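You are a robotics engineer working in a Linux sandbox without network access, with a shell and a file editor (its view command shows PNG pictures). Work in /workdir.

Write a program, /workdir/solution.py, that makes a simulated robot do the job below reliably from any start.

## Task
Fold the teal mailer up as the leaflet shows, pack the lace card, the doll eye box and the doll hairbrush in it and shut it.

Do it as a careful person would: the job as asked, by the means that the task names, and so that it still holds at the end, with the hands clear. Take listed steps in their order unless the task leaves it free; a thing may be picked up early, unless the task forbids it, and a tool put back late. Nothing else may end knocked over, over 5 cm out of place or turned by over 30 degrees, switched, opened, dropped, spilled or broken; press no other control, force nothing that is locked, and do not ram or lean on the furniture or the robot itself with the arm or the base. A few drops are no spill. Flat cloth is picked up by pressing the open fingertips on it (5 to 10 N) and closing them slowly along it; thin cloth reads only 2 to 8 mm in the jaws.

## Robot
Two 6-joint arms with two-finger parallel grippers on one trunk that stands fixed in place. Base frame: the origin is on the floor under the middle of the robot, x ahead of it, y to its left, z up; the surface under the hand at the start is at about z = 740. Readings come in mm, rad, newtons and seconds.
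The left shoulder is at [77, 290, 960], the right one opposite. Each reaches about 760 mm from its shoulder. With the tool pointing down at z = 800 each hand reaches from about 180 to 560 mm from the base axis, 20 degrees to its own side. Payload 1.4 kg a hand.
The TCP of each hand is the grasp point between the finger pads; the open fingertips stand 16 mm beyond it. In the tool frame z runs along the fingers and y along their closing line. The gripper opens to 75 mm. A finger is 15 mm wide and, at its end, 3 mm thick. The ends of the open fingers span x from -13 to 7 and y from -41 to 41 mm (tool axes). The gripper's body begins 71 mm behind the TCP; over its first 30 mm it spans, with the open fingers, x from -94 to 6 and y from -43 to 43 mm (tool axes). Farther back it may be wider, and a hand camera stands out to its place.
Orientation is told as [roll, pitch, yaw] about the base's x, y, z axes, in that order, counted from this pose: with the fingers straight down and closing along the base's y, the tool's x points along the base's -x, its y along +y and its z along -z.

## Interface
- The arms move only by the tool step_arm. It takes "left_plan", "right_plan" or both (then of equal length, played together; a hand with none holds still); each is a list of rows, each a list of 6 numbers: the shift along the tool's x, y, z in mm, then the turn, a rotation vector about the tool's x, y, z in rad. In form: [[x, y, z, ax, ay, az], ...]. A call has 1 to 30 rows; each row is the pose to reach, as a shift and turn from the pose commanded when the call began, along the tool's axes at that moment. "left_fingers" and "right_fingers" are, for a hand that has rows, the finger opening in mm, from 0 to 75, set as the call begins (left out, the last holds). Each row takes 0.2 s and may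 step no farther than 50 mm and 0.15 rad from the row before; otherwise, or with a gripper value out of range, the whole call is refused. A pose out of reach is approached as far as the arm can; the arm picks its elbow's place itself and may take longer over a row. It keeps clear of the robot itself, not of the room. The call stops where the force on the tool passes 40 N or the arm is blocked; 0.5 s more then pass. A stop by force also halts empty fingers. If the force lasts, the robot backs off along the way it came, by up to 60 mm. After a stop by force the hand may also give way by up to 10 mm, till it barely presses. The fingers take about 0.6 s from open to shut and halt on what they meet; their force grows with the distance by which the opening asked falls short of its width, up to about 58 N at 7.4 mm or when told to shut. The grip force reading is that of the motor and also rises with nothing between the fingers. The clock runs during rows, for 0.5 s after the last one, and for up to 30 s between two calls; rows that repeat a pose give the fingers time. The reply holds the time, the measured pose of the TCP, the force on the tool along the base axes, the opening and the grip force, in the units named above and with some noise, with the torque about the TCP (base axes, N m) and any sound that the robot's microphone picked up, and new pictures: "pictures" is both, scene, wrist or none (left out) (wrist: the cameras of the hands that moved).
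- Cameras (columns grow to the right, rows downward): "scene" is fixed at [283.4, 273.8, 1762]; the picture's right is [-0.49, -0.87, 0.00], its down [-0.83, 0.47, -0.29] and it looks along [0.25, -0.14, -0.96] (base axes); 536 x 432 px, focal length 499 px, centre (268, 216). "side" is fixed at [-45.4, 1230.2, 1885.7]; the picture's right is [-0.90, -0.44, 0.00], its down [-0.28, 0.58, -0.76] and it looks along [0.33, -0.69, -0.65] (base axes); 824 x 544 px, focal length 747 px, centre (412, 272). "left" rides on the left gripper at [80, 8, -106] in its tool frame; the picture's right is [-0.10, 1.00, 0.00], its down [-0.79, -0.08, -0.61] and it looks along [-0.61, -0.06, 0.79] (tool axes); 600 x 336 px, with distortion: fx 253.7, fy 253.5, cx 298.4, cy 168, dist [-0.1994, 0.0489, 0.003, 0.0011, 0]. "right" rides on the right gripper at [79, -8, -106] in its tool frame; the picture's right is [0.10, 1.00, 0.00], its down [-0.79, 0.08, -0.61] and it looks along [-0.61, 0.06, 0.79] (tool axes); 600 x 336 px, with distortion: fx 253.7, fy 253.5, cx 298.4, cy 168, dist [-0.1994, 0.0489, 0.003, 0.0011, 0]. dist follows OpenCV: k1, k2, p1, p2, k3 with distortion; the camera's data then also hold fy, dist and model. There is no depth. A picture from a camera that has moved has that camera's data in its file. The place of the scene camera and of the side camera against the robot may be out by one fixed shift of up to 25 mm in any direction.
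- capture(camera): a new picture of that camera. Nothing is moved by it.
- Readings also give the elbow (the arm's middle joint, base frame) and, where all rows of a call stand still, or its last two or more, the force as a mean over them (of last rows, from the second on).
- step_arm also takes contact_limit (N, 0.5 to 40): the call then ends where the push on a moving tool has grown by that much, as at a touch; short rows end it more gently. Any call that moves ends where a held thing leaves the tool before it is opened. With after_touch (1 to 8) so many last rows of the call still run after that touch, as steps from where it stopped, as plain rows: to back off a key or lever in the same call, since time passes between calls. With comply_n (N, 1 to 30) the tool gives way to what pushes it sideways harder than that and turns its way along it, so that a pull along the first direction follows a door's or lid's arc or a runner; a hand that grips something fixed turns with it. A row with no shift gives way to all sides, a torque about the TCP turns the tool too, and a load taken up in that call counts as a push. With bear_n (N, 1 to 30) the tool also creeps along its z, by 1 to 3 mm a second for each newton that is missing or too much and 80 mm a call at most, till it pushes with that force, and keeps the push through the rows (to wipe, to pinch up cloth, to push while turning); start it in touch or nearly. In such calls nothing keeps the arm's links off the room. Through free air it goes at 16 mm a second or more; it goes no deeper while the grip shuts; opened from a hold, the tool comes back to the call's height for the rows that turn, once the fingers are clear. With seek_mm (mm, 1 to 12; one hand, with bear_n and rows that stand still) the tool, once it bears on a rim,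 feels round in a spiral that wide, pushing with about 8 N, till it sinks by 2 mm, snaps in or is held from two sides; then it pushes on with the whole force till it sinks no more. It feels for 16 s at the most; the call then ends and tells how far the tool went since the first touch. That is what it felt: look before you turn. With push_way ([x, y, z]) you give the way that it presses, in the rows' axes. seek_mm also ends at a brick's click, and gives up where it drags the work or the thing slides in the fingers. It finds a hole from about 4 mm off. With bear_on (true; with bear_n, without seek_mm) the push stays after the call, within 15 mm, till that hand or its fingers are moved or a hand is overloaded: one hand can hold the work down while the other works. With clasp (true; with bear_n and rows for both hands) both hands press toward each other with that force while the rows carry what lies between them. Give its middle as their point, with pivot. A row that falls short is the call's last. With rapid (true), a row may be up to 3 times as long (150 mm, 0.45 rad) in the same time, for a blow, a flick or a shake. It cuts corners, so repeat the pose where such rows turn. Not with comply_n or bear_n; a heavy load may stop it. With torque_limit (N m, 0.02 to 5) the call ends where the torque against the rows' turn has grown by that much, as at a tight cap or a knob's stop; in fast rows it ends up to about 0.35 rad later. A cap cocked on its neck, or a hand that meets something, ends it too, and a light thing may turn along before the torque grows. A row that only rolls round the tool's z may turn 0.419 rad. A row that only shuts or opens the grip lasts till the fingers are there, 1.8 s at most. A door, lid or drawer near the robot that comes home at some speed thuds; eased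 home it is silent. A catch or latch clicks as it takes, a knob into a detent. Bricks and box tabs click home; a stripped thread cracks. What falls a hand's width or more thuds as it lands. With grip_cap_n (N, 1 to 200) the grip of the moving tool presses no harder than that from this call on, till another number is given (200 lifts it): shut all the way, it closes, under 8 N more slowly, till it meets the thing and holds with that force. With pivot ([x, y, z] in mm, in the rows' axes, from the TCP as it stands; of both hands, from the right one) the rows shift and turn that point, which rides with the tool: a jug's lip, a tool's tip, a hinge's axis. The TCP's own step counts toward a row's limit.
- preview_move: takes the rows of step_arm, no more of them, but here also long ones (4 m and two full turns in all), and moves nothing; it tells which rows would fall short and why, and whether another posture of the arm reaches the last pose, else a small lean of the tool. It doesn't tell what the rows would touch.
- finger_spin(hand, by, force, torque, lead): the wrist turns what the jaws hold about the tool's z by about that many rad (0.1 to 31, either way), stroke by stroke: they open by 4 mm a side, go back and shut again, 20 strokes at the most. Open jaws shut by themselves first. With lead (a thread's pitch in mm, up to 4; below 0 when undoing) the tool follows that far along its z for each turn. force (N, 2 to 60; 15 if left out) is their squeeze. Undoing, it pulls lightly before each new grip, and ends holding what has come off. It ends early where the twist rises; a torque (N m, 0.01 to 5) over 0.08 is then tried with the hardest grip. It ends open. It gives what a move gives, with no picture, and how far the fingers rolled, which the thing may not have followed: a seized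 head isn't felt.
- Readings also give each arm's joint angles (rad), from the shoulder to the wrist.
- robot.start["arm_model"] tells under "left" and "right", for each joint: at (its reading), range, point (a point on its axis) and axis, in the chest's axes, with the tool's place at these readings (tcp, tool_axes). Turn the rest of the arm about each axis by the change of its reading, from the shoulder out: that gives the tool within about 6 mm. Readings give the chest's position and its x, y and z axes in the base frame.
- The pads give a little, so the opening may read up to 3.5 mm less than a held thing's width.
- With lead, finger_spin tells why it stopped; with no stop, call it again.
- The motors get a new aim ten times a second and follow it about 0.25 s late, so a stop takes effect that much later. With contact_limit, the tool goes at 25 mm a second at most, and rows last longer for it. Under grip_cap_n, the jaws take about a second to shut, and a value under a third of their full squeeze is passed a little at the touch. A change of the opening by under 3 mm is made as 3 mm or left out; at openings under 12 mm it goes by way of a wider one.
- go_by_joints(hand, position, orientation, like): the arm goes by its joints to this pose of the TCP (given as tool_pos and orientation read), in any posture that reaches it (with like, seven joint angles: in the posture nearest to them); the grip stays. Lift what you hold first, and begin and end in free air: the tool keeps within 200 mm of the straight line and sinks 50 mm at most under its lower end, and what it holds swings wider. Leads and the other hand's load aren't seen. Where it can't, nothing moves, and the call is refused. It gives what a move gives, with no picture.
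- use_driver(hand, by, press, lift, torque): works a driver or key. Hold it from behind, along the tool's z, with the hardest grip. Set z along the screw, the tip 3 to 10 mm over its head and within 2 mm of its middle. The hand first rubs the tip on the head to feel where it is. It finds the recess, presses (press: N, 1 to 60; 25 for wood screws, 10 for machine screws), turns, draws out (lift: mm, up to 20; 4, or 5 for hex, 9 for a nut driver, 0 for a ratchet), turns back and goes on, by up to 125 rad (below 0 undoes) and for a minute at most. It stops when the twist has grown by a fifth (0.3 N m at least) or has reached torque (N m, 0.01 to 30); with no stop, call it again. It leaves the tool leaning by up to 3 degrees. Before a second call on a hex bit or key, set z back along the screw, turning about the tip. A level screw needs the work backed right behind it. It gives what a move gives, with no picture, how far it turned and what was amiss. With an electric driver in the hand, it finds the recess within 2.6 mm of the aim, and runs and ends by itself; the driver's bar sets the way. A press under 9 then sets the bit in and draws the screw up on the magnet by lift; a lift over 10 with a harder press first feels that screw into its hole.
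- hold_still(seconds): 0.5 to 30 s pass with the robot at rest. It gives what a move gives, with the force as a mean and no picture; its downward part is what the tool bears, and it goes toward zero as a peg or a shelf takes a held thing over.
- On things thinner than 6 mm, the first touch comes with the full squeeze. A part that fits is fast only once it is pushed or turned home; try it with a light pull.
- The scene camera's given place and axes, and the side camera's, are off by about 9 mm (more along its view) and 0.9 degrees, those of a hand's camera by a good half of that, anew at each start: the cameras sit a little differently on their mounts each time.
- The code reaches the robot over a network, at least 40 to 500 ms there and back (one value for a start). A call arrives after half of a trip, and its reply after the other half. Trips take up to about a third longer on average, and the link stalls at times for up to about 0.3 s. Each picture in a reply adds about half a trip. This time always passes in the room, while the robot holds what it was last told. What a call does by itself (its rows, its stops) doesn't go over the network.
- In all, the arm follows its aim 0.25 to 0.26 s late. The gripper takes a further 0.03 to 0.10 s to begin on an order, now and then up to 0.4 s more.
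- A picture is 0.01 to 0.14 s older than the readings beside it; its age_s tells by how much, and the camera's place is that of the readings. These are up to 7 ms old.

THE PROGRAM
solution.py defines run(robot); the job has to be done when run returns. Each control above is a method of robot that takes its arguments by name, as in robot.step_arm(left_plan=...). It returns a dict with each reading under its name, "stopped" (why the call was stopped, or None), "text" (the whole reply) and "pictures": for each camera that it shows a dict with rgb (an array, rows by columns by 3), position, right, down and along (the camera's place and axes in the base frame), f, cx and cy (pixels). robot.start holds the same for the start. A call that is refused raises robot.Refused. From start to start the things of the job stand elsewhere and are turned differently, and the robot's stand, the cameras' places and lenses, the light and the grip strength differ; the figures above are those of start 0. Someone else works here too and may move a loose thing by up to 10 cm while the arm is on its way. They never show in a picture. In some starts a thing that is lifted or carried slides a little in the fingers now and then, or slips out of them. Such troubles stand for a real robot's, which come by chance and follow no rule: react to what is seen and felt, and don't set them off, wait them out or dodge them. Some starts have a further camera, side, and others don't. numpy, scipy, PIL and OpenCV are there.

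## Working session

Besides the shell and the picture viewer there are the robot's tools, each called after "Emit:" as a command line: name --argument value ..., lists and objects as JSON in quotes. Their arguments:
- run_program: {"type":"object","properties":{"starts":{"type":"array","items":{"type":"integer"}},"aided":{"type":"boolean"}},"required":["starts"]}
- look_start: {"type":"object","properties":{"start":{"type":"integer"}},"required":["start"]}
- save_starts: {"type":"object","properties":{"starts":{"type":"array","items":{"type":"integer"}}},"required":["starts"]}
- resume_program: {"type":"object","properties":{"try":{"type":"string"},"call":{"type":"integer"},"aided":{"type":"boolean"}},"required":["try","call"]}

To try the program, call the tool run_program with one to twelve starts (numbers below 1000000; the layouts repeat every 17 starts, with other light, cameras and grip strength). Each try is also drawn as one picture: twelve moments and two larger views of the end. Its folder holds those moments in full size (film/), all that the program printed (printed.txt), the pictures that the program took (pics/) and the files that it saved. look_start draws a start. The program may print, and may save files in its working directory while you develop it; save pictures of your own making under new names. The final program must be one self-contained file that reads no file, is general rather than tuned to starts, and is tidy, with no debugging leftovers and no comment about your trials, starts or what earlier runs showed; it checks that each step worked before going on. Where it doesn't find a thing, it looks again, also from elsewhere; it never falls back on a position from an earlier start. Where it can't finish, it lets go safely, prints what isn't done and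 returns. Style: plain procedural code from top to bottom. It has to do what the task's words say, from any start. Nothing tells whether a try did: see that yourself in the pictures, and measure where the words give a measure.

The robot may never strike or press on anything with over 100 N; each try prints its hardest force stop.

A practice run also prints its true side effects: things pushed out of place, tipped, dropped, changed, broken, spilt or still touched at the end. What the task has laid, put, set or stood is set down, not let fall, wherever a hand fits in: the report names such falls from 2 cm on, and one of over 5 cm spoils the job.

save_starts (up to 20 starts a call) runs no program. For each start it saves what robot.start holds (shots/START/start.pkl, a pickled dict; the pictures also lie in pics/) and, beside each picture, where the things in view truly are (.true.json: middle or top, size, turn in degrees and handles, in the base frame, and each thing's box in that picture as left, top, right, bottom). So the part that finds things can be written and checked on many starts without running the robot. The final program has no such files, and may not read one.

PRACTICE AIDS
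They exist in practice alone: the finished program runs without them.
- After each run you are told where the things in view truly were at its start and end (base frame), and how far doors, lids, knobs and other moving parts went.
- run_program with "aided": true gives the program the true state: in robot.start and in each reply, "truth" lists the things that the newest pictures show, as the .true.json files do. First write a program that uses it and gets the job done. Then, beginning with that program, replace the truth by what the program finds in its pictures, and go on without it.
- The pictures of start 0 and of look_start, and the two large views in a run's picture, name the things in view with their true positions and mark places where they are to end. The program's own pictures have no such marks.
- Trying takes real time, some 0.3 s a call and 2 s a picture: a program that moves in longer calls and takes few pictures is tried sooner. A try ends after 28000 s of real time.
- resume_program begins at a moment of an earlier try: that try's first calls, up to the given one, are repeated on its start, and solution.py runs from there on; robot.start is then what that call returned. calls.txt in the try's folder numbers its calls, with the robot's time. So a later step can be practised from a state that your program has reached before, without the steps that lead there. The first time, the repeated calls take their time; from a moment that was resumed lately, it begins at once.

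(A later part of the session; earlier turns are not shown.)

```bash
cd /workdir && ls src dev && wc -l src/*.py && cat src/a_math.py src/b_arm.py
```

```text
dev:
bot.py
e1.py
e10.py
e2.py
e3.py
e4.py
e5.py
e6.py
e7.py
e8.py
e9.py
fit0.py
fit1.py
fit2.py
harness.py
kin.py
lg.py
off.py
show.py
util.py

src:
a_math.py
b_arm.py
c_mailer.py
d_vision.py
d_vision2.py
e_start.py
f_hand.py
g_fold.py
h_walls.py
i_sides.py
   86 src/a_math.py
  235 src/b_arm.py
   89 src/c_mailer.py
  219 src/d_vision.py
   33 src/d_vision2.py
   56 src/e_start.py
  160 src/f_hand.py
  147 src/g_fold.py
   66 src/h_walls.py
   27 src/i_sides.py
 1118 total
"""Folds a roll-end mailer with two arms, packs three things in it and shuts it.

Lengths are in mm and poses are 4 x 4 matrices in the world frame, in which the table top is z = TABLE.
"""
from types import SimpleNamespace

import cv2
import numpy as np
from scipy.ndimage import map_coordinates
from scipy.sparse.csgraph import dijkstra
from scipy.spatial.distance import cdist
from scipy.spatial.transform import Rotation

TABLE = 740.0
HANDS = ("left", "right")
S = SimpleNamespace()


class Trouble(Exception):
    """A step has failed for good."""


# ---------------------------------------------------------------- geometry

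DOWN = np.diag([-1.0, 1.0, -1.0])
UP = np.array([0.0, 0.0, 1.0])


def vec(*x):
    return np.array(x[0] if len(x) == 1 else x, float)


def unit(v):
    v = np.asarray(v, float)
    return v / (np.linalg.norm(v, axis=-1, keepdims=True) + 1e-12)


def turn(rotvec):
    return cv2.Rodrigues(np.asarray(rotvec, float))[0]


def rotvec_of(R):
    return Rotation.from_matrix(R).as_rotvec()


def frame(R, p):
    M = np.eye(4)
    M[:3, :3], M[:3, 3] = R, p
    return M


def inverse(M):
    return frame(M[:3, :3].T, -M[:3, :3].T @ M[:3, 3])


def apply(M, X):
    return np.asarray(X, float) @ M[:3, :3].T + M[:3, 3]


def nudge(x):
    """The pose of a shift x[:3] and a turn x[3:6]."""
    return frame(turn(x[3:6]), x[:3])


def twist_of(M):
    return np.r_[M[:3, 3], rotvec_of(M[:3, :3])]


def on_table(x, y, yaw, z=TABLE):
    return frame(turn([0, 0, yaw]), [x, y, z])


def squared_up(R):
    u, _, v = np.linalg.svd(R)
    return u @ v


def wrap(angle, period=2 * np.pi):
    return (angle + period / 2) % period - period / 2


def jacobian(f, x, steps):
    r = f(x)
    return r, np.stack([(f(x + np.eye(len(x))[i] * s) - r) / s for i, s in enumerate(steps)], 1)


# ---------------------------------------------------------------- the arms' model

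JOINTS = [0, 1, 3, 4, 5, 6]
CHEST = vec(0, 0, 960)
TIP = vec(-0.7, 0, 16)
STIFFNESS = vec(80, 80, 80, 10, 10, 10)
FRICTION = vec(4, 14.5, 11, 9, 7, 8) / 1000
# What is estimated for an arm, as (expected, spread): joint offsets, flex under weight (rad per N m),
# backlash, the place of its base and the place of its camera on the mount.
ARM_GUESS = np.r_[np.zeros(6), vec(0, 0.75, 2.5, 9, 9, 0) / 1000, vec(3, 1.2, 1, 0.8, 1.6, 0.7) / 1000, np.zeros(12)]
ARM_SPREAD = np.r_[vec(10, 15, 15, 20, 25, 45) / 1000, vec(0.01, 0.5, 1, 3, 5, 0.01) / 1000, np.full(6, 0.001),
                   [1, 1, 1, 0.002, 0.002, 0.002], [4, 4, 8, 0.007, 0.007, 0.007]]


def read_pose(reply, hand):
    return frame(Rotation.from_euler("xyz", reply[hand + "_orientation"]).as_matrix() @ DOWN, reply[hand + "_tool_pos"])


def camera_pose(picture):
    return frame(squared_up(vec([picture["right"], picture["down"], picture["along"]]).T), picture["position"])


def make_arm(start, hand):
    model = start["arm_model"][hand]
    arm = SimpleNamespace(
        at=vec(model["at"])[JOINTS], limits=vec(model["range"])[JOINTS], axes=unit(vec(model["axis"])[JOINTS]),
        points=vec(model["point"])[JOINTS] + CHEST, home=frame(squared_up(vec(model["tool_axes"]).T), model["tcp"] + CHEST),
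        mount=inverse(read_pose(start, hand)) @ camera_pose(start["pictures"][hand]),
        errors=ARM_GUESS.copy(), commanded=read_pose(start, hand), opening=start[hand + "_grip_width"])
    arm.q, arm.aim, arm.way, arm.push = arm.at.copy(), arm.at.copy(), np.zeros(6), np.zeros(3)
    arm.extra = np.zeros(3)
    return arm


def forward(arm, q):
    """The TCP's pose as the motors read it, with each joint's axis and a point on it."""
    M, axes, points = np.eye(4), np.zeros((6, 3)), np.zeros((6, 3))
    for i in range(6):
        axes[i], points[i] = M[:3, :3] @ arm.axes[i], M[:3, :3] @ arm.points[i] + M[:3, 3]
        R = turn(arm.axes[i] * (q[i] - arm.at[i]))
        M = M @ frame(R, arm.points[i] - R @ arm.points[i])
    return M @ arm.home, axes, points


def solve_joints(arm, goal, q):
    """Joint angles near q for a pose as the motors read it, and how far they miss it."""
    weights, q = vec(1, 1, 1, 200, 200, 200), np.array(q)
    for _ in range(60):
        M, axes, points = forward(arm, q)
        miss = np.r_[goal[:3, 3] - M[:3, 3], rotvec_of(goal[:3, :3] @ M[:3, :3].T)] * weights
        if np.linalg.norm(miss) < 0.02:
            break
        Jm = np.vstack([np.cross(axes, M[:3, 3] - points).T, axes.T]) * weights[:, None]
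        step = np.linalg.solve(Jm.T @ Jm + 20 * np.eye(6), Jm.T @ miss)
        q = np.clip(q + step * min(1, 0.4 / (abs(step).max() + 1e-12)), *arm.limits.T)
    return q, np.linalg.norm(miss)


def weight_torques(arm, q):
    M, axes, points = forward(arm, q)
    links = [(1.47, 2, points[1:3].mean(0)), (0.98, 3, points[2:4].mean(0)), (0.47, 4, points[3:5].mean(0)),
             (0.4, 5, points[5]), (0.7, 6, apply(M, [-44, 0, -90]))]
    lever = np.stack([axes[:, 1], -axes[:, 0], np.zeros(6)], 1)
    torques = np.zeros(6)
    for mass, n, middle in links:
        torques[:n] += 9.81e-3 * mass * ((middle - points[:n]) * lever[:n]).sum(1)
    return torques


def base_pose(arm, errors, stand):
    foot = frame(np.eye(3), arm.points[0])
    chest = frame(np.eye(3), CHEST)
    return chest @ nudge(stand) @ inverse(chest) @ foot @ nudge(errors[18:24]) @ inverse(foot)


def link_angles(errors, q, way, torques):
    return q + errors[:6] + errors[6:12] * torques - errors[12:18] * way


def true_pose(hand):
    """Where the TCP really is, by the last readings."""
    arm = S.arms[hand]
    q = link_angles(arm.errors, arm.q, arm.way, weight_torques(arm, arm.q))
    return base_pose(arm, arm.errors, S.stand) @ forward(arm, q)[0]


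def true_mount(arm):
    return arm.mount @ nudge(arm.errors[24:30])


def motor_angles(hand, goal, near):
    """The motor angles, backlash aside, that bring the TCP to a true pose, and how far they miss it."""
    arm = S.arms[hand]
    q, miss = solve_joints(arm, inverse(base_pose(arm, arm.errors, S.stand)) @ goal, near + arm.errors[:6])
    q = q - arm.errors[:6] - arm.errors[6:12] * weight_torques(arm, q)
    return q, miss + 200 * np.abs(q - np.clip(q, *arm.limits.T)).sum()


# ---------------------------------------------------------------- moving

def call(name, **arguments):
    """Runs a control of the robot and keeps its readings."""
    reply = getattr(S.robot, name)(**arguments)
    if "left_tool_pos" in reply:
        S.reply = reply
        for hand, arm in S.arms.items():
            arm.q = solve_joints(arm, read_pose(reply, hand), vec(reply[hand + "_joint angles"])[JOINTS])[0]
            arm.way = np.clip((arm.aim - arm.q) / (0.5 * FRICTION), -1, 1)
    return reply


def between(A, B, step, angle=0.1):
    """Even poses from A (left out) to B."""
    w, d = rotvec_of(B[:3, :3] @ A[:3, :3].T), B[:3, 3] - A[:3, 3]
    n = int(max(1, np.ceil(np.linalg.norm(d) / step), np.ceil(np.linalg.norm(w) / angle)))
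    return [frame(turn(w * i / n) @ A[:3, :3], A[:3, 3] + d * i / n) for i in range(1, n + 1)]


def send(aims, fingers=None, **options):
    """Plays lists of motor aims, one list a hand, in as many calls as they need."""
    count = max(len(a) for a in aims.values())
    poses = {hand: [] for hand in aims}
    for i in range(count):
        legs = {hand: (poses[hand][-1] if poses[hand] else S.arms[hand].commanded,
                       forward(S.arms[hand], a[min(i, len(a) - 1)])[0]) for hand, a in aims.items()}
        n = max(len(between(A, B, 48, 0.145)) for A, B in legs.values())
        for hand, (A, B) in legs.items():
            w, d = rotvec_of(B[:3, :3] @ A[:3, :3].T), B[:3, 3] - A[:3, 3]
            poses[hand] += [frame(turn(w * k / n) @ A[:3, :3], A[:3, 3] + d * k / n) for k in range(1, n + 1)]
    for first in range(0, len(next(iter(poses.values()))), 30):
        arguments = dict(options)
        for hand in aims:
            arm, part = S.arms[hand], poses[hand][first:first + 30]
            arguments[hand + "_plan"] = [twist_of(inverse(arm.commanded) @ P).tolist() for P in part]
            arm.commanded, arm.aim = part[-1], solve_joints(arm, part[-1], aims[hand][-1])[0]
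            if fingers and fingers.get(hand) is not None:
                arguments[hand + "_fingers"] = arm.opening = float(fingers[hand])
        reply = call("step_arm", **arguments)
        if reply["stopped"]:
            for hand in aims:
                S.arms[hand].commanded, S.arms[hand].aim = read_pose(reply, hand), S.arms[hand].q.copy()
            break
        for hand in aims:
            if f"{hand} hand out of reach" in reply["text"]:
                jump(hand, true_pose(hand))
                raise Trouble(f"the {hand} arm was held back")
    return reply


def aims_along(hand, path, pushes):
    """Motor aims that lead the TCP through true poses in spite of friction and backlash, exerting these forces."""
    arm = S.arms[hand]
    lash = arm.errors[12:18]
    before, way, aims = arm.q - lash * arm.way, arm.way.copy(), []
    for pose, force in zip(path, pushes):
        q, miss = motor_angles(hand, pose, before)
        if miss > 3:
            raise Trouble(f"the {hand} hand cannot reach {pose[:3, 3].round()}")
        way = np.clip(way + (q - before) / 0.0012, -1, 1)
        M, axes, points = forward(arm, q)
        torques = np.cross(axes, apply(M, TIP) - points) @ force / 1000
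        aims.append(np.clip(q + way * (FRICTION + lash) + torques / STIFFNESS, *arm.limits.T))
        before = q
    arm.goal, arm.push = path[-1], pushes[-1]
    return aims


def rows_to(hand, poses, step, push):
    """Poses and forces, row by row, of straight lines through poses; push (N) is one force for all or one for each."""
    arm, path, pushes = S.arms[hand], [], []
    last, last_force = arm.goal, arm.push
    for pose, force in zip(poses, np.broadcast_to(np.zeros(3) if push is None else push, (len(poses), 3))):
        leg = between(last, pose, step, min(0.13, 0.03 + step / 200))
        leg += [pose] * (int(np.linalg.norm(force - last_force) / 2) - len(leg))
        path += leg
        pushes += list(np.linspace(last_force, force, len(leg) + 1)[1:])
        last, last_force = pose, force
    return path, pushes


def follow(hand, poses, step=20, fingers=None, push=None, rest=1, **options):
    """Moves in straight lines through true poses, step mm to a row."""
    path, pushes = rows_to(hand, poses, step, push)
    return send({hand: aims_along(hand, path + path[-1:] * rest, pushes + pushes[-1:] * rest)}, {hand: fingers}, **options)


def settle(hand, within=0.8):
    """Works off what is left between the hand and its goal in free air."""
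    arm = S.arms[hand]
    for _ in range(4):
        if np.linalg.norm(true_pose(hand)[:3, 3] - arm.goal[:3, 3]) < within:
            break
        short = motor_angles(hand, arm.goal, arm.q)[0] - (arm.q - arm.errors[12:18] * arm.way)
        pushing = np.sign(short) * (arm.aim - arm.q) > 0.5 * FRICTION
        aim = np.where(pushing, arm.aim + short, arm.q + short + 0.85 * np.sign(short) * FRICTION)
        send({hand: [np.where(abs(short) > 0.001, aim, arm.aim)] * 2})


def jump(hand, pose):
    """Goes to a true pose by the joints, which also makes the commanded pose known."""
    arm = S.arms[hand]
    q = motor_angles(hand, pose, arm.q)[0]
    arm.commanded, arm.aim, arm.goal = forward(arm, q)[0], q, pose
    angles = Rotation.from_matrix(arm.commanded[:3, :3] @ DOWN).as_euler("xyz")
    return call("go_by_joints", hand=hand, position=arm.commanded[:3, 3].tolist(), orientation=angles.tolist(),
                like=np.insert(q, 2, 0).tolist())




def felt(hand):
    """The force (N) that the fingertips exert, from how far the joints trail their aims."""
    arm = S.arms[hand]
    M, axes, points = forward(arm, arm.q)
    levers = np.cross(axes, apply(M, TIP) - points) / 1000 / (STIFFNESS * FRICTION)[:, None]
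    return np.linalg.lstsq(levers, (arm.aim - arm.q) / FRICTION, rcond=None)[0]


def fingertip(hand):
    return apply(true_pose(hand), TIP)


def guide(hand, poses, axes, pushes, most, step=8):
    """Leads the fingertips through poses against a load, pushing harder where they trail.

    The pushes expected and the most that is added to them (N) are given along each pose's own axes.
    """
    arm, count = S.arms[hand], len(poses)
    for pose, R, push in zip(poses, np.broadcast_to(axes, (count, 3, 3)), np.broadcast_to(pushes, (count, 3))):
        follow(hand, [pose], step=step, push=R @ (push + arm.extra), rest=0)
        M, joints, points = forward(arm, arm.q)
        levers = np.cross(joints, apply(M, TIP) - points)
        give = levers.T @ (levers / STIFFNESS[:, None]) / 1000
        more = 0.7 * np.linalg.solve(give + 1.5 * np.eye(3), apply(pose, TIP) - fingertip(hand))
        arm.extra = np.clip(arm.extra + R.T @ more, -vec(most), most)
```

```bash
cd /workdir && cat src/c_mailer.py src/g_fold.py src/h_walls.py src/i_sides.py dev/e9.py dev/harness.py
```

```text
# ---------------------------------------------------------------- the mailer's model
# The mailer's frame lies on the table under the middle of its floor: u runs to the lid, v to the left.

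CARD = 2.8
HALF_DEPTH, HALF_WIDTH, WALL = 61.5, 98.0, 73.0
SIDES = {"left": 1, "right": -1}


def make_panels():
    """Each panel as it lies in the flat blank: its parent, a point on its crease, its way from there, its outline."""
    def both(half):
        return half + [(u, -v) for u, v in half[::-1]]

    ear = [(62.8, 94.5), (131.7, 94.5), (129.5, 127), (115.8, 151.5), (68, 151.5), (63.5, 149)]
    rows = [("floor", None, (0, 0), (1, 0), both([(-61.5, 98), (61.5, 98)])),
            ("front", "floor", (-61.5, 0), (-1, 0), both([(-61.5, 94.5), (-133.8, 94.5), (-133.8, 11), (-127, 8), (-123, 2)])),
            ("back", "floor", (61.5, 0), (1, 0), both([(61.5, 94.5), (134.5, 94.5)])),
            ("lid", "back", (134.5, 0), (1, 0), both([(134.5, 87), (253, 87)])),
            ("tuck", "lid", (253, 0), (1, 0), both([(253, 81.8), (300.4, 81.6), (312.5, 76.1), (318.8, 64.2)]))]
    sided = [("front ear", "front", 94.5, [(-u, v) for u, v in ear]), ("back ear", "back", 94.5, ear),
             ("wing", "lid", 87, [(135.5, 87), (246, 87), (223.7, 149.9), (186.8, 149.9), (169.8, 138.1), (153.1, 123.1), (142, 107.4)]),
             ("outer", "floor", 98, [(-62.3, 98), (62.3, 98), (62.3, 171), (-62.3, 171)]),
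             ("top", "{} outer", 171, [(-58.5, 171), (58.5, 171), (58.2, 178), (-58.2, 178)]),
             ("inner", "{} top", 178, [(-58.2, 178), (58.2, 178), (55.2, 248.2), (-55.2, 248.2)])]
    for side, s in SIDES.items():
        rows += [(f"{side} {name}", parent.format(side), (0, s * crease), (0, s), [(u, s * v) for u, v in outline])
                 for name, parent, crease, outline in sided]
    panels = {}
    for name, parent, crease, way, outline in rows:
        outline = vec(outline)
        if cv2.contourArea(outline.astype(np.float32), True) < 0:
            outline = outline[::-1]
        panels[name] = SimpleNamespace(parent=parent, crease=vec(*crease, CARD / 2), axis=np.cross([*way, 0], UP), outline=outline)
    return panels


PANELS = make_panels()
FOLDS = list(PANELS)[1:]


def make_mailer(x, y, yaw):
    return SimpleNamespace(place=vec(x, y, yaw), angles=dict.fromkeys(FOLDS, 0.0))


def panel_poses(mailer):
    """For each panel, the pose that takes its points in the flat blank to the world. Angles are in degrees."""
    poses = {"floor": on_table(*mailer.place)}
    for name in FOLDS:
        panel = PANELS[name]
        R = turn(panel.axis * np.radians(mailer.angles[name]))
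        poses[name] = poses[panel.parent] @ frame(R, panel.crease - R @ panel.crease)
    return poses


def inside(outline, points):
    a, b = outline, np.roll(outline, -1, 0)
    x, y = points[:, :1], points[:, 1:2]
    crossing = (a[:, 1] > y) != (b[:, 1] > y)
    return (crossing & (x < a[:, 0] + (y - a[:, 1]) * (b[:, 0] - a[:, 0]) / (b[:, 1] - a[:, 1] + 1e-12))).sum(1) % 2 == 1


def make_rims():
    """Points along the panels' outlines: (panel's number, place, outward normal)."""
    rows = []
    for number, panel in enumerate(PANELS.values()):
        for a, b in zip(panel.outline, np.roll(panel.outline, -1, 0)):
            length, (du, dv) = np.linalg.norm(b - a), unit(b - a)
            if length > 10:
                rows += [(number, *(a + (b - a) * t / length), 0, dv, -du, 0) for t in np.linspace(3, length - 3, int(length / 5))]
    rows = vec(rows)
    return rows[:, 0].astype(int), rows[:, 1:4], rows[:, 4:7]


RIM_PANEL, RIM_POINT, RIM_NORMAL = make_rims()


def ray_hits(poses, eye, points):
    """For rays from the eye through the points: the share of the way at which each meets each panel (else inf)."""
    shares = np.full((len(points), len(PANELS)), np.inf)
    for number, (name, panel) in enumerate(PANELS.items()):
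        back = inverse(poses[name])
        e, p = apply(back, eye), apply(back, points)
        face = CARD if e[2] > CARD / 2 else 0.0
        share = (e[2] - face) / (e[2] - p[:, 2] + 1e-12)
        hit = (share > 0) & inside(panel.outline, e + share[:, None] * (p - e))
        shares[hit, number] = share[hit]
    return shares


# ---------------------------------------------------------------- working on the mailer

def spot(u, v, z):
    """A point given in the mailer's frame."""
    return apply(on_table(*S.mailer.place), [u, v, z])


def way(u, v, z=0.0):
    """A direction given in the mailer's frame."""
    return on_table(*S.mailer.place)[:3, :3] @ vec(u, v, z)


def bearing(degrees):
    """A level direction, counted from the mailer's u toward its v."""
    return way(np.cos(np.radians(degrees)), np.sin(np.radians(degrees)))


def aimed(heading, lean, camera):
    """The tool's axes for fingers that lean toward one bearing with the camera toward another."""
    return attitude(leaning(bearing(heading), lean), bearing(camera))


def slanted(along, across, camera):
    """The tool's axes for fingers that lean by so many degrees toward the mailer's u and v."""
    return attitude(way(*np.tan(np.radians([along, across])), -1), bearing(camera))


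def resting(R, point, opening=0.0):
    """The pose in which the middle of the fingertips is over a point and their lowest corner as high as it."""
    corners = vec([(x, y, 0) for x in (-6.8, 6.7) for y in (-opening / 2 - 3.3, opening / 2 + 3.3)]) @ R.T
    return tip_at(R, point - UP * corners[:, 2].min())


def raised(pose, shift):
    return frame(pose[:3, :3], pose[:3, 3] + shift)


def on_panel(name, angles, point):
    """Where a point of the flat blank gets to with some folds at other angles."""
    return apply(panel_poses(SimpleNamespace(place=S.mailer.place, angles={**S.mailer.angles, **angles}))[name], point)


def press_down(hand, R, point, opening=0.0, force=12.0):
    """Sets the fingertips on a point and leaves them pressing there."""
    pose = resting(R, point, opening)
    travel(hand, raised(pose, 28 * UP), opening)
    follow(hand, [raised(pose, 6 * UP)], step=8)
    follow(hand, [pose, pose], step=2, push=[0 * UP, -force * UP])


def lift_off(hand, height=28):
    follow(hand, [S.arms[hand].goal, raised(S.arms[hand].goal, height * UP)], step=12)


def drag(hand, point, R, goal, force=6.0):
    """Slides the blank to a place, under the open fingertips of one hand."""
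    press_down(hand, R, point, opening=75, force=force)
    start, pose = S.mailer.place, S.arms[hand].goal
    count = int(max(np.hypot(*(goal - start)[:2]) / 8, abs(goal[2] - start[2]) / 0.03)) + 2
    moves = [on_table(*place) @ inverse(on_table(*start)) for place in np.linspace(start, goal, count)[1:]]
    along = unit(apply(moves[-1], point) - point)
    follow(hand, [pose] + [move @ pose for move in moves], step=12, push=force * (0.6 * along - UP), rest=2)
    S.mailer.place = vec(goal)
    follow(hand, [S.arms[hand].goal], push=-force * UP)
    lift_off(hand)


def panel_at(name, angle):
    """A panel's pose with its own fold at another angle."""
    return panel_poses(SimpleNamespace(place=S.mailer.place, angles={**S.mailer.angles, name: angle}))[name]


def sweep(hand, name, point, attitudes, angles, pushes, most):
    """Leads the fingertips round a crease with a point of its panel; forces are along the flat blank's axes."""
    poses = [panel_at(name, angle) for angle in angles]
    guide(hand, [tip_at(attitudes(angle), apply(M, point)) for angle, M in zip(angles, poses)], [M[:3, :3] for M in poses], pushes, most)
    S.mailer.angles[name] = angles[-1]


def rub_up(hand, name, point, attitudes, end):
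    """Raises a flap by friction: shut fingers, set down beside a point of its edge, bear on it and carry it round its crease."""
    panel, start = PANELS[name], S.mailer.angles[name]
    outward = np.cross(UP, panel.axis)
    angles = np.linspace(start, end, 2 + int((end - start) / 7))
    poses = [panel_at(name, angle) for angle in angles]
    edge, out = apply(poses[0], (*point, 0)), way(*outward)

    def at(place, angle=start):
        return resting(attitudes(angle), place + 3.3 * out - (edge[2] - TABLE) * UP)

    travel(hand, at(edge + 11 * out + 28 * UP), 0)
    follow(hand, [at(edge + 10 * out + 7 * UP)], step=10)
    firm = np.interp(angles, (0, 60, 90), (8, 8, 8) if start < 4 else (5.5, 2, 1))
    follow(hand, [at(edge + 7 * out), at(edge), at(edge)], step=2, push=[-UP, -1.5 * UP, -firm[0] * out - 1.5 * UP])
    guide(hand, [at(apply(M, (*point, 0)), angle) for angle, M in zip(angles[1:], poses[1:])], [M[:3, :3] for M in poses[1:]],
          [1.5 * UP - f * outward for f in firm[1:]], abs(panel.axis) + 2.5 * UP)
    S.mailer.angles[name] = end


def let_go(hand, shift):
    follow(hand, [raised(true_pose(hand), 0 * UP), raised(S.arms[hand].goal, shift)], step=10)


def bear(hand, *forces):
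    """Presses with one force after the other, from wherever the fingertips have got to."""
    for force in forces:
        follow(hand, [tip_at(S.arms[hand].goal[:3, :3], fingertip(hand))], step=8, push=force)


def stand_by(*hands):
    """Takes hands to where they are out of the way and their cameras see the mailer."""
    for hand in hands:
        s = SIDES[hand]
        travel(hand, tip_at(slanted(0, -25 * s, 90 * s), spot(-10, 160 * s, 190)), 75)


def turned(pose, point, rotation):
    """A pose turned about a point by a rotation vector."""
    R = turn(rotation)
    return frame(R, point - R @ point) @ pose


def pinch_poses(name, point, R, span, angles):
    """Poses of a hand with one fingertip beside a flap's edge and the other on its crease, as it tilts about that."""
    axis = way(*PANELS[name].axis)
    out = np.cross(UP, axis)
    middle = spot(*point, 0) - out * (span / 2 - 1.5)
    start = turned(resting(R, middle, span + 5), middle + out * span / 2, -axis * CARD / span)
    return [turned(start, middle - out * (span / 2 + 3) + CARD * UP, axis * np.radians(angle)) for angle in angles]


def pinch_up(hand, name, point, R, end, span):
    """Raises a flat flap: pinches it between its edge and its crease and tilts the hand. Tells whether the pinch held."""
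    poses = pinch_poses(name, point, R, span, np.r_[0, 0.3, np.linspace(6, end, 8), 0.62 * end])
    travel(hand, raised(poses[0], 28 * UP), span + 5)
    follow(hand, [raised(poses[0], 6 * UP)], step=8)
    settle(hand)
    follow(hand, poses[:2], step=2, push=[0 * UP, -15 * UP])
    follow(hand, poses[1:2], push=-15 * UP, fingers=0, rest=8, grip_cap_n=9)
    follow(hand, poses[2:-1], step=14, push=-13 * UP)
    held = S.reply[hand + "_grip_width"] > span - 14
    rep(hand,'w%s'%S.reply[hand+'_grip_width'],(hand,))
    follow(hand, poses[-1:], step=14, push=-8 * UP)
    follow(hand, poses[-1:], push=-8 * UP, fingers=75, rest=1, grip_cap_n=200)
    follow(hand, [poses[-1], raised(poses[-1], -30 * poses[-1][:3, 2])], step=12)
    S.mailer.angles[name] = (0.57 * end - 7) * held
    return held
# ---------------------------------------------------------------- the front and back walls

def crease_flaps():
    pinch_up("right", "right inner", (0, -248.2), aimed(0, 20, 180), 48, 70)
    stand_by("right")
    pinch_up("left", "front", (-133.8, 50), aimed(0, 0, 90), 42, 70)
    pinch_up("left", "left inner", (0, 248.2), aimed(0, 0, 180), 55, 70)
    pinch_up("left", "left wing", (205, 149.9), aimed(0, 28, 180), 60, 64)
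    stand_by("left")


def lift_back_wall():
    R = aimed(-75, 60, 180)
    travel("left", tip_at(R, spot(178, 165, 30)), 0)
    follow("left", [tip_at(R, spot(178, 160, 6))], step=8)
    follow("left", [tip_at(R, spot(180, 125, 5)), tip_at(R, spot(182, 98, 5))], step=6, push=way(0, -1))
    angles = (2, 4, 7, 10, 14, 18, 23, 28, 34, 40, 47, 54, 61, 68, 75, 82, 89, 96, 103)
    sweep("left", "back", (182, 96, 5), lambda a: R, angles, [(0, -1, np.interp(a, (0, 20, 100), (1.5, 2.5, 1.5))) for a in angles], (2, 2, 4))
    rep('left','lifted')
    follow("left", [tip_at(R, apply(panel_at("back", a), (182, 98, 5))) for a in range(96, 30, -8)], step=12)
    S.mailer.angles["back"] = 45


def bend_back_wall():
    def attitude_at(angle):
        return aimed(-72, np.interp(angle, (30, 45, 90, 110, 130, 150), (68, 72, 76, 76, 68, 56)), 180)

    def pose_at(angle, point):
        return tip_at(attitude_at(angle), apply(panel_at("back", angle), point))

    point = (146, 72, -6)
    follow("left", [pose_at(30, (165, 95, -5)), pose_at(32, point)], step=8)
    angles = range(40, 113, 8)
    sweep("left", "back", point, attitude_at, angles, [(0, 0, min((a - 40) / 20, 1.6)) for a in angles], (1, 2, 4))
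    sweep("left", "back", point, attitude_at, [114], (-2.5, 0, 1.8), (0.5, 1, 4)); rep('left',120)
    held = S.arms["right"].goal
    follow("right", [held, raised(held, way(-10, -25, 12)), raised(held, way(-30, -200, 30))], step=25)
    stand_by("right")
    sweep("left", "back", point, attitude_at, [122, 129, 135, 140, 144],
          [(-2.5, 0, 2), (-2.5, 0, 2.5), (-2.5, 0, 3), (-3, 0, 5), (-4, 0, 7)], (0.5, 1, 2)); rep('left',144)
    for f in (11, 13, 15): bear("left", way(-0.05 * f, 0, -f)); rep('left',f)
    S.arms["left"].extra = np.zeros(3)
    sweep("left", "back", point, attitude_at, [138, 128, 116, 104, 92], [(-2.5, 0, 3), (-2, 0, 1.3), (-1.5, 0, 1), (-1, 0, 0.5), (0, 0, 0)], (0.5, 0.5, 0.5))
    follow("left", [pose_at(65, point), raised(pose_at(65, point), way(10, 100, 0))], step=15)
    S.mailer.angles["back"] = 80


def fold_back_wall():
    press_down("right", aimed(30, 37, 275), spot(-20, 57, CARD), force=13); rep('right','holder')
    lift_back_wall(); sync('lifted',('scene','side','left'))
    bend_back_wall()


def fold_front_wall():
    def attitude_at(angle):
        return slanted(np.interp(angle, (45, 90, 148), (0, 20, 36)), -np.interp(angle, (45, 90, 148), (18, 30, 40)), 270)

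    press_down("right", aimed(70, 28, 272), spot(33, 42, CARD), force=13); rep('right','holder')
    rub_up("left", "front", (-133.8, 60), attitude_at, 88); rep('left','rubbed')
    S.arms["left"].extra = np.zeros(3)
    point = (-119, 60, -4)
    sweep("left", "front", point, attitude_at, [95, 105, 115, 125, 132, 138, 143, 148, 150], np.outer([2.5] * 4 + [3.5, 5, 8, 11, 14], UP), (1, 1, 2)); rep('left',150,('side','scene'))
    follow("left", [tip_at(attitude_at(a), apply(panel_at("front", a), point)) for a in range(135, 64, -10)], step=10)
    follow("left", [tip_at(attitude_at(65), spot(-100, 65, 95))], step=15)
    S.mailer.angles["front"] = 80
    lift_off("right")
# ---------------------------------------------------------------- the ears and the side walls

def rolled(side, outer, bend):
    """The pose of an inner wall with the outer wall at one angle and the two creases above it bent by another in all."""
    top = np.interp(bend, (20, 100, 180), (0, 42, 90))
    angles = {f"{side} outer": outer, f"{side} top": top, f"{side} inner": bend - top}
    return panel_poses(SimpleNamespace(place=S.mailer.place, angles={**S.mailer.angles, **angles}))[f"{side} inner"], angles


def side_steps(side, u=-12, pitch=18):
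    """The way of a hand that raises a side wall and rolls it in: (pose, opening, the inner wall's pose, angles)."""
    s, rest, steps = SIDES[side], S.mailer.angles[f"{side} inner"], []
    edge_height = 70 * np.sin(np.radians(rest))
    reach = np.clip((edge_height - 7) / np.sin(np.radians(46)), 10, 22)
    rows = [(0, rest, 54, 0), (4, rest + 4, 54, 0), (9, rest + 8, 54, 0), (15, rest + 11, 54, 0), (22, rest + 14, 54, 0), (30, 38, 54, 0),
            (38, 40, 52, 0), (46, 42, 50, 0), (54, 44, 47, 0), (62, 46, 43, 0), (70, 47, 38, 0), (77, 48, 33, 0), (84, 49, 28, 0), (90, 52, 22, 0),
            (90, 62, 14, 0), (90, 72, 7, 0), (90, 74, 7, 18), (90, 75, 7, 36), (90, 76, 7, 54), (90, 77, 7, 70), (90, 88, 7, 70), (90, 99, 7, 70),
            (90, 110, 7, 66), (90, 121, 6, 58), (90, 132, 5, 50), (90, 143, 4, 42), (90, 154, 2, 33), (90, 165, 1, 23)]
    for outer, bend, lean, opening in rows:
        M, angles = rolled(side, outer, bend)
        R = turn(way(0, -np.radians(pitch * np.interp(lean, (20, 54), (1, 0))))) @ aimed(-90 * s, lean, 180)
        if outer + bend < 46:
            point = apply(M, (u, 248.2 * s, 0)) + reach * leaning(bearing(-90 * s), 44) - 4 * UP
        else:
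            point = apply(M, (u, (248.2 - reach) * s, -3.5))
        steps.append((tip_at(R, point + R[:, 1] * np.sign(R[:, 1] @ way(0, s, -1)) * opening / 2), opening, M, angles))
    return steps
def main(robot):
    restore(robot,12,'placed')
    crease_flaps(); sync('creased'); checkpoint('creased')
    fold_back_wall(); stand_by('left','right'); sync('back')
    checkpoint('back')
    drag('left',spot(-12,0,CARD),aimed(0,10,90),vec(382,100,0),12); stand_by('left','right'); sync('dragged')
    checkpoint('dragged')
    fold_front_wall(); stand_by('left','right'); sync('front')
    checkpoint('front')
# ---- development harness (not part of the final program)
import pickle, os, time, json
np.set_printoptions(precision=1, suppress=True, linewidth=200)
LOG=[]; NCALL=[0]; TRUTH={}
_call=call
def call(name,**a):
    r=_call(name,**a); NCALL[0]+=1
    for t in r.get('truth',[]): TRUTH[t['name'].replace('teal mailer ','')]=dict(t,n=NCALL[0])
    if r.get('stopped'): print('STOPPED',NCALL[0],r['stopped'])
    for l in r['text'].split('\n'):
        if 'out of reach' in l: print('  REACH',NCALL[0],l[:6],l[55:200])
        if any(w in l.lower() for w in('sound','click','thud','heard')): print('  SOUND',NCALL[0],l)
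    LOG.append(dict(n=NCALL[0],name=name,r={k:v for k,v in r.items() if k!='pictures'},true={h:true_pose(h) for h in HANDS},q={h:S.arms[h].q.copy() for h in HANDS},aim={h:S.arms[h].aim.copy() for h in HANDS},goal={h:getattr(S.arms[h],'goal',None) for h in HANDS}))
    return r
_take=take_view; VIEWS=[]
def take_view(name):
    v=_take(name); v.n=NCALL[0]; v.truth={k:t for k,t in TRUTH.items() if t['n']==NCALL[0]}
    import copy
    w=copy.copy(v); del w.teal,w.bright; w.mailer=copy.deepcopy(getattr(S,'mailer',None)); w.hands={h:true_pose(h) for h in HANDS}; w.qs={h:S.arms[h].q.copy() for h in HANDS}; w.openings={h:S.reply[h+'_grip_width'] for h in HANDS}; VIEWS.append(w); return v
def checkpoint(name):
    call('hold_still',seconds=0.5)
    d={k:v for k,v in vars(S).items() if k!='robot'}
    pickle.dump((d,NCALL[0]),open(f'ck_{name}.pkl','wb')); print('CHECKPOINT',name,'call',NCALL[0],'t',S.reply['time_s'])
def restore(robot,run,name):
    import glob
    d,n=pickle.load(open(glob.glob(f'/workdir/runs/{run:03d}_*/ck_{name}.pkl')[0],'rb')); vars(S).update(d); S.robot=robot; NCALL[0]=n
    for a in S.arms.values(): a.push=getattr(a,'push',np.zeros(3)); a.extra=getattr(a,'extra',np.zeros(3))
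    if abs(robot.start['time_s']-S.reply['time_s'])>.3: print('TIME MISMATCH',robot.start['time_s'],S.reply['time_s'])
    print('resumed; off by',[np.abs(vec(robot.start[h+'_tool_pos'])-S.reply[h+'_tool_pos']).max().round(2) for h in HANDS])
def angles(cams=('scene',),only=None):
    n0=NCALL[0]
    for c in cams: take_view(c)
    m=TRUTH.get('teal mailer',{})
    return f"[{NCALL[0]}] {m.get('centre')} {m.get('yaw')} tilt {m.get('tilt')} "+' '.join(f"{k}={t['now']:.0f}" for k,t in sorted(TRUTH.items()) if 'now' in t and t['n']>n0 and abs(t['now'])>.5)
def dump(): pickle.dump(dict(log=LOG,views=VIEWS,S={k:v for k,v in vars(S).items() if k!='robot'}),open('log.pkl','wb'))
def run(robot):
    t=time.time()
    try: main(robot)
    finally: dump(); print('real',round(time.time()-t),'cpu',round(time.process_time()))
def tname(k): return k.replace(' wall top',' top').replace(' wall','').replace('lid wing','wing').replace('tuck flap','tuck')
def note(label,cams=('scene',)):
    n0=NCALL[0]; views=[take_view(c) for c in cams]
    m=TRUTH.get('teal mailer',{}); A={tname(k):t['now'] for k,t in TRUTH.items() if 'now' in t and t['n']>n0}
    short=lambda k:''.join(w[0].upper() for w in k.split()[:-1])+k.split()[-1]
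    print(f"{label} [{NCALL[0]}] {m.get('centre')} {m.get('yaw',0)+90:.0f} t{m.get('tilt')}",' '.join(f"{short(k)}={a:.0f}" for k,a in sorted(A.items()) if abs(a)>1.5),'F',*[np.round(S.reply[h+'_contact_force']).astype(int) for h in HANDS])
    return views
def sync(label,cams=('scene','left','right'),shift=4):
    views=note(label,cams)
    S.mailer.angles.update({tname(k):t['now'] for k,t in TRUTH.items() if 'now' in t and tname(k) in FOLDS})
    m=TRUTH['teal mailer']; S.mailer.place=vec(m['centre'][0]-2.5,m['centre'][1]+4,np.radians(m['yaw']+90))
    good,sd=fit_mailer([v for v in views if v.name in HANDS],1.5,{},(8,4,3))
    print('   fit',S.mailer.place[:2],round(np.degrees(S.mailer.place[2]),1),int(sum(good.values())),sd[:2])
def here(h): return apply(inverse(on_table(*S.mailer.place)),fingertip(h))
def rep(h,s,c=('side',)): note(f'{s} push {S.arms[h].push} x {S.arms[h].extra} tip {here(h)} lag {apply(S.arms[h].goal,TIP)-fingertip(h)}',c)
```

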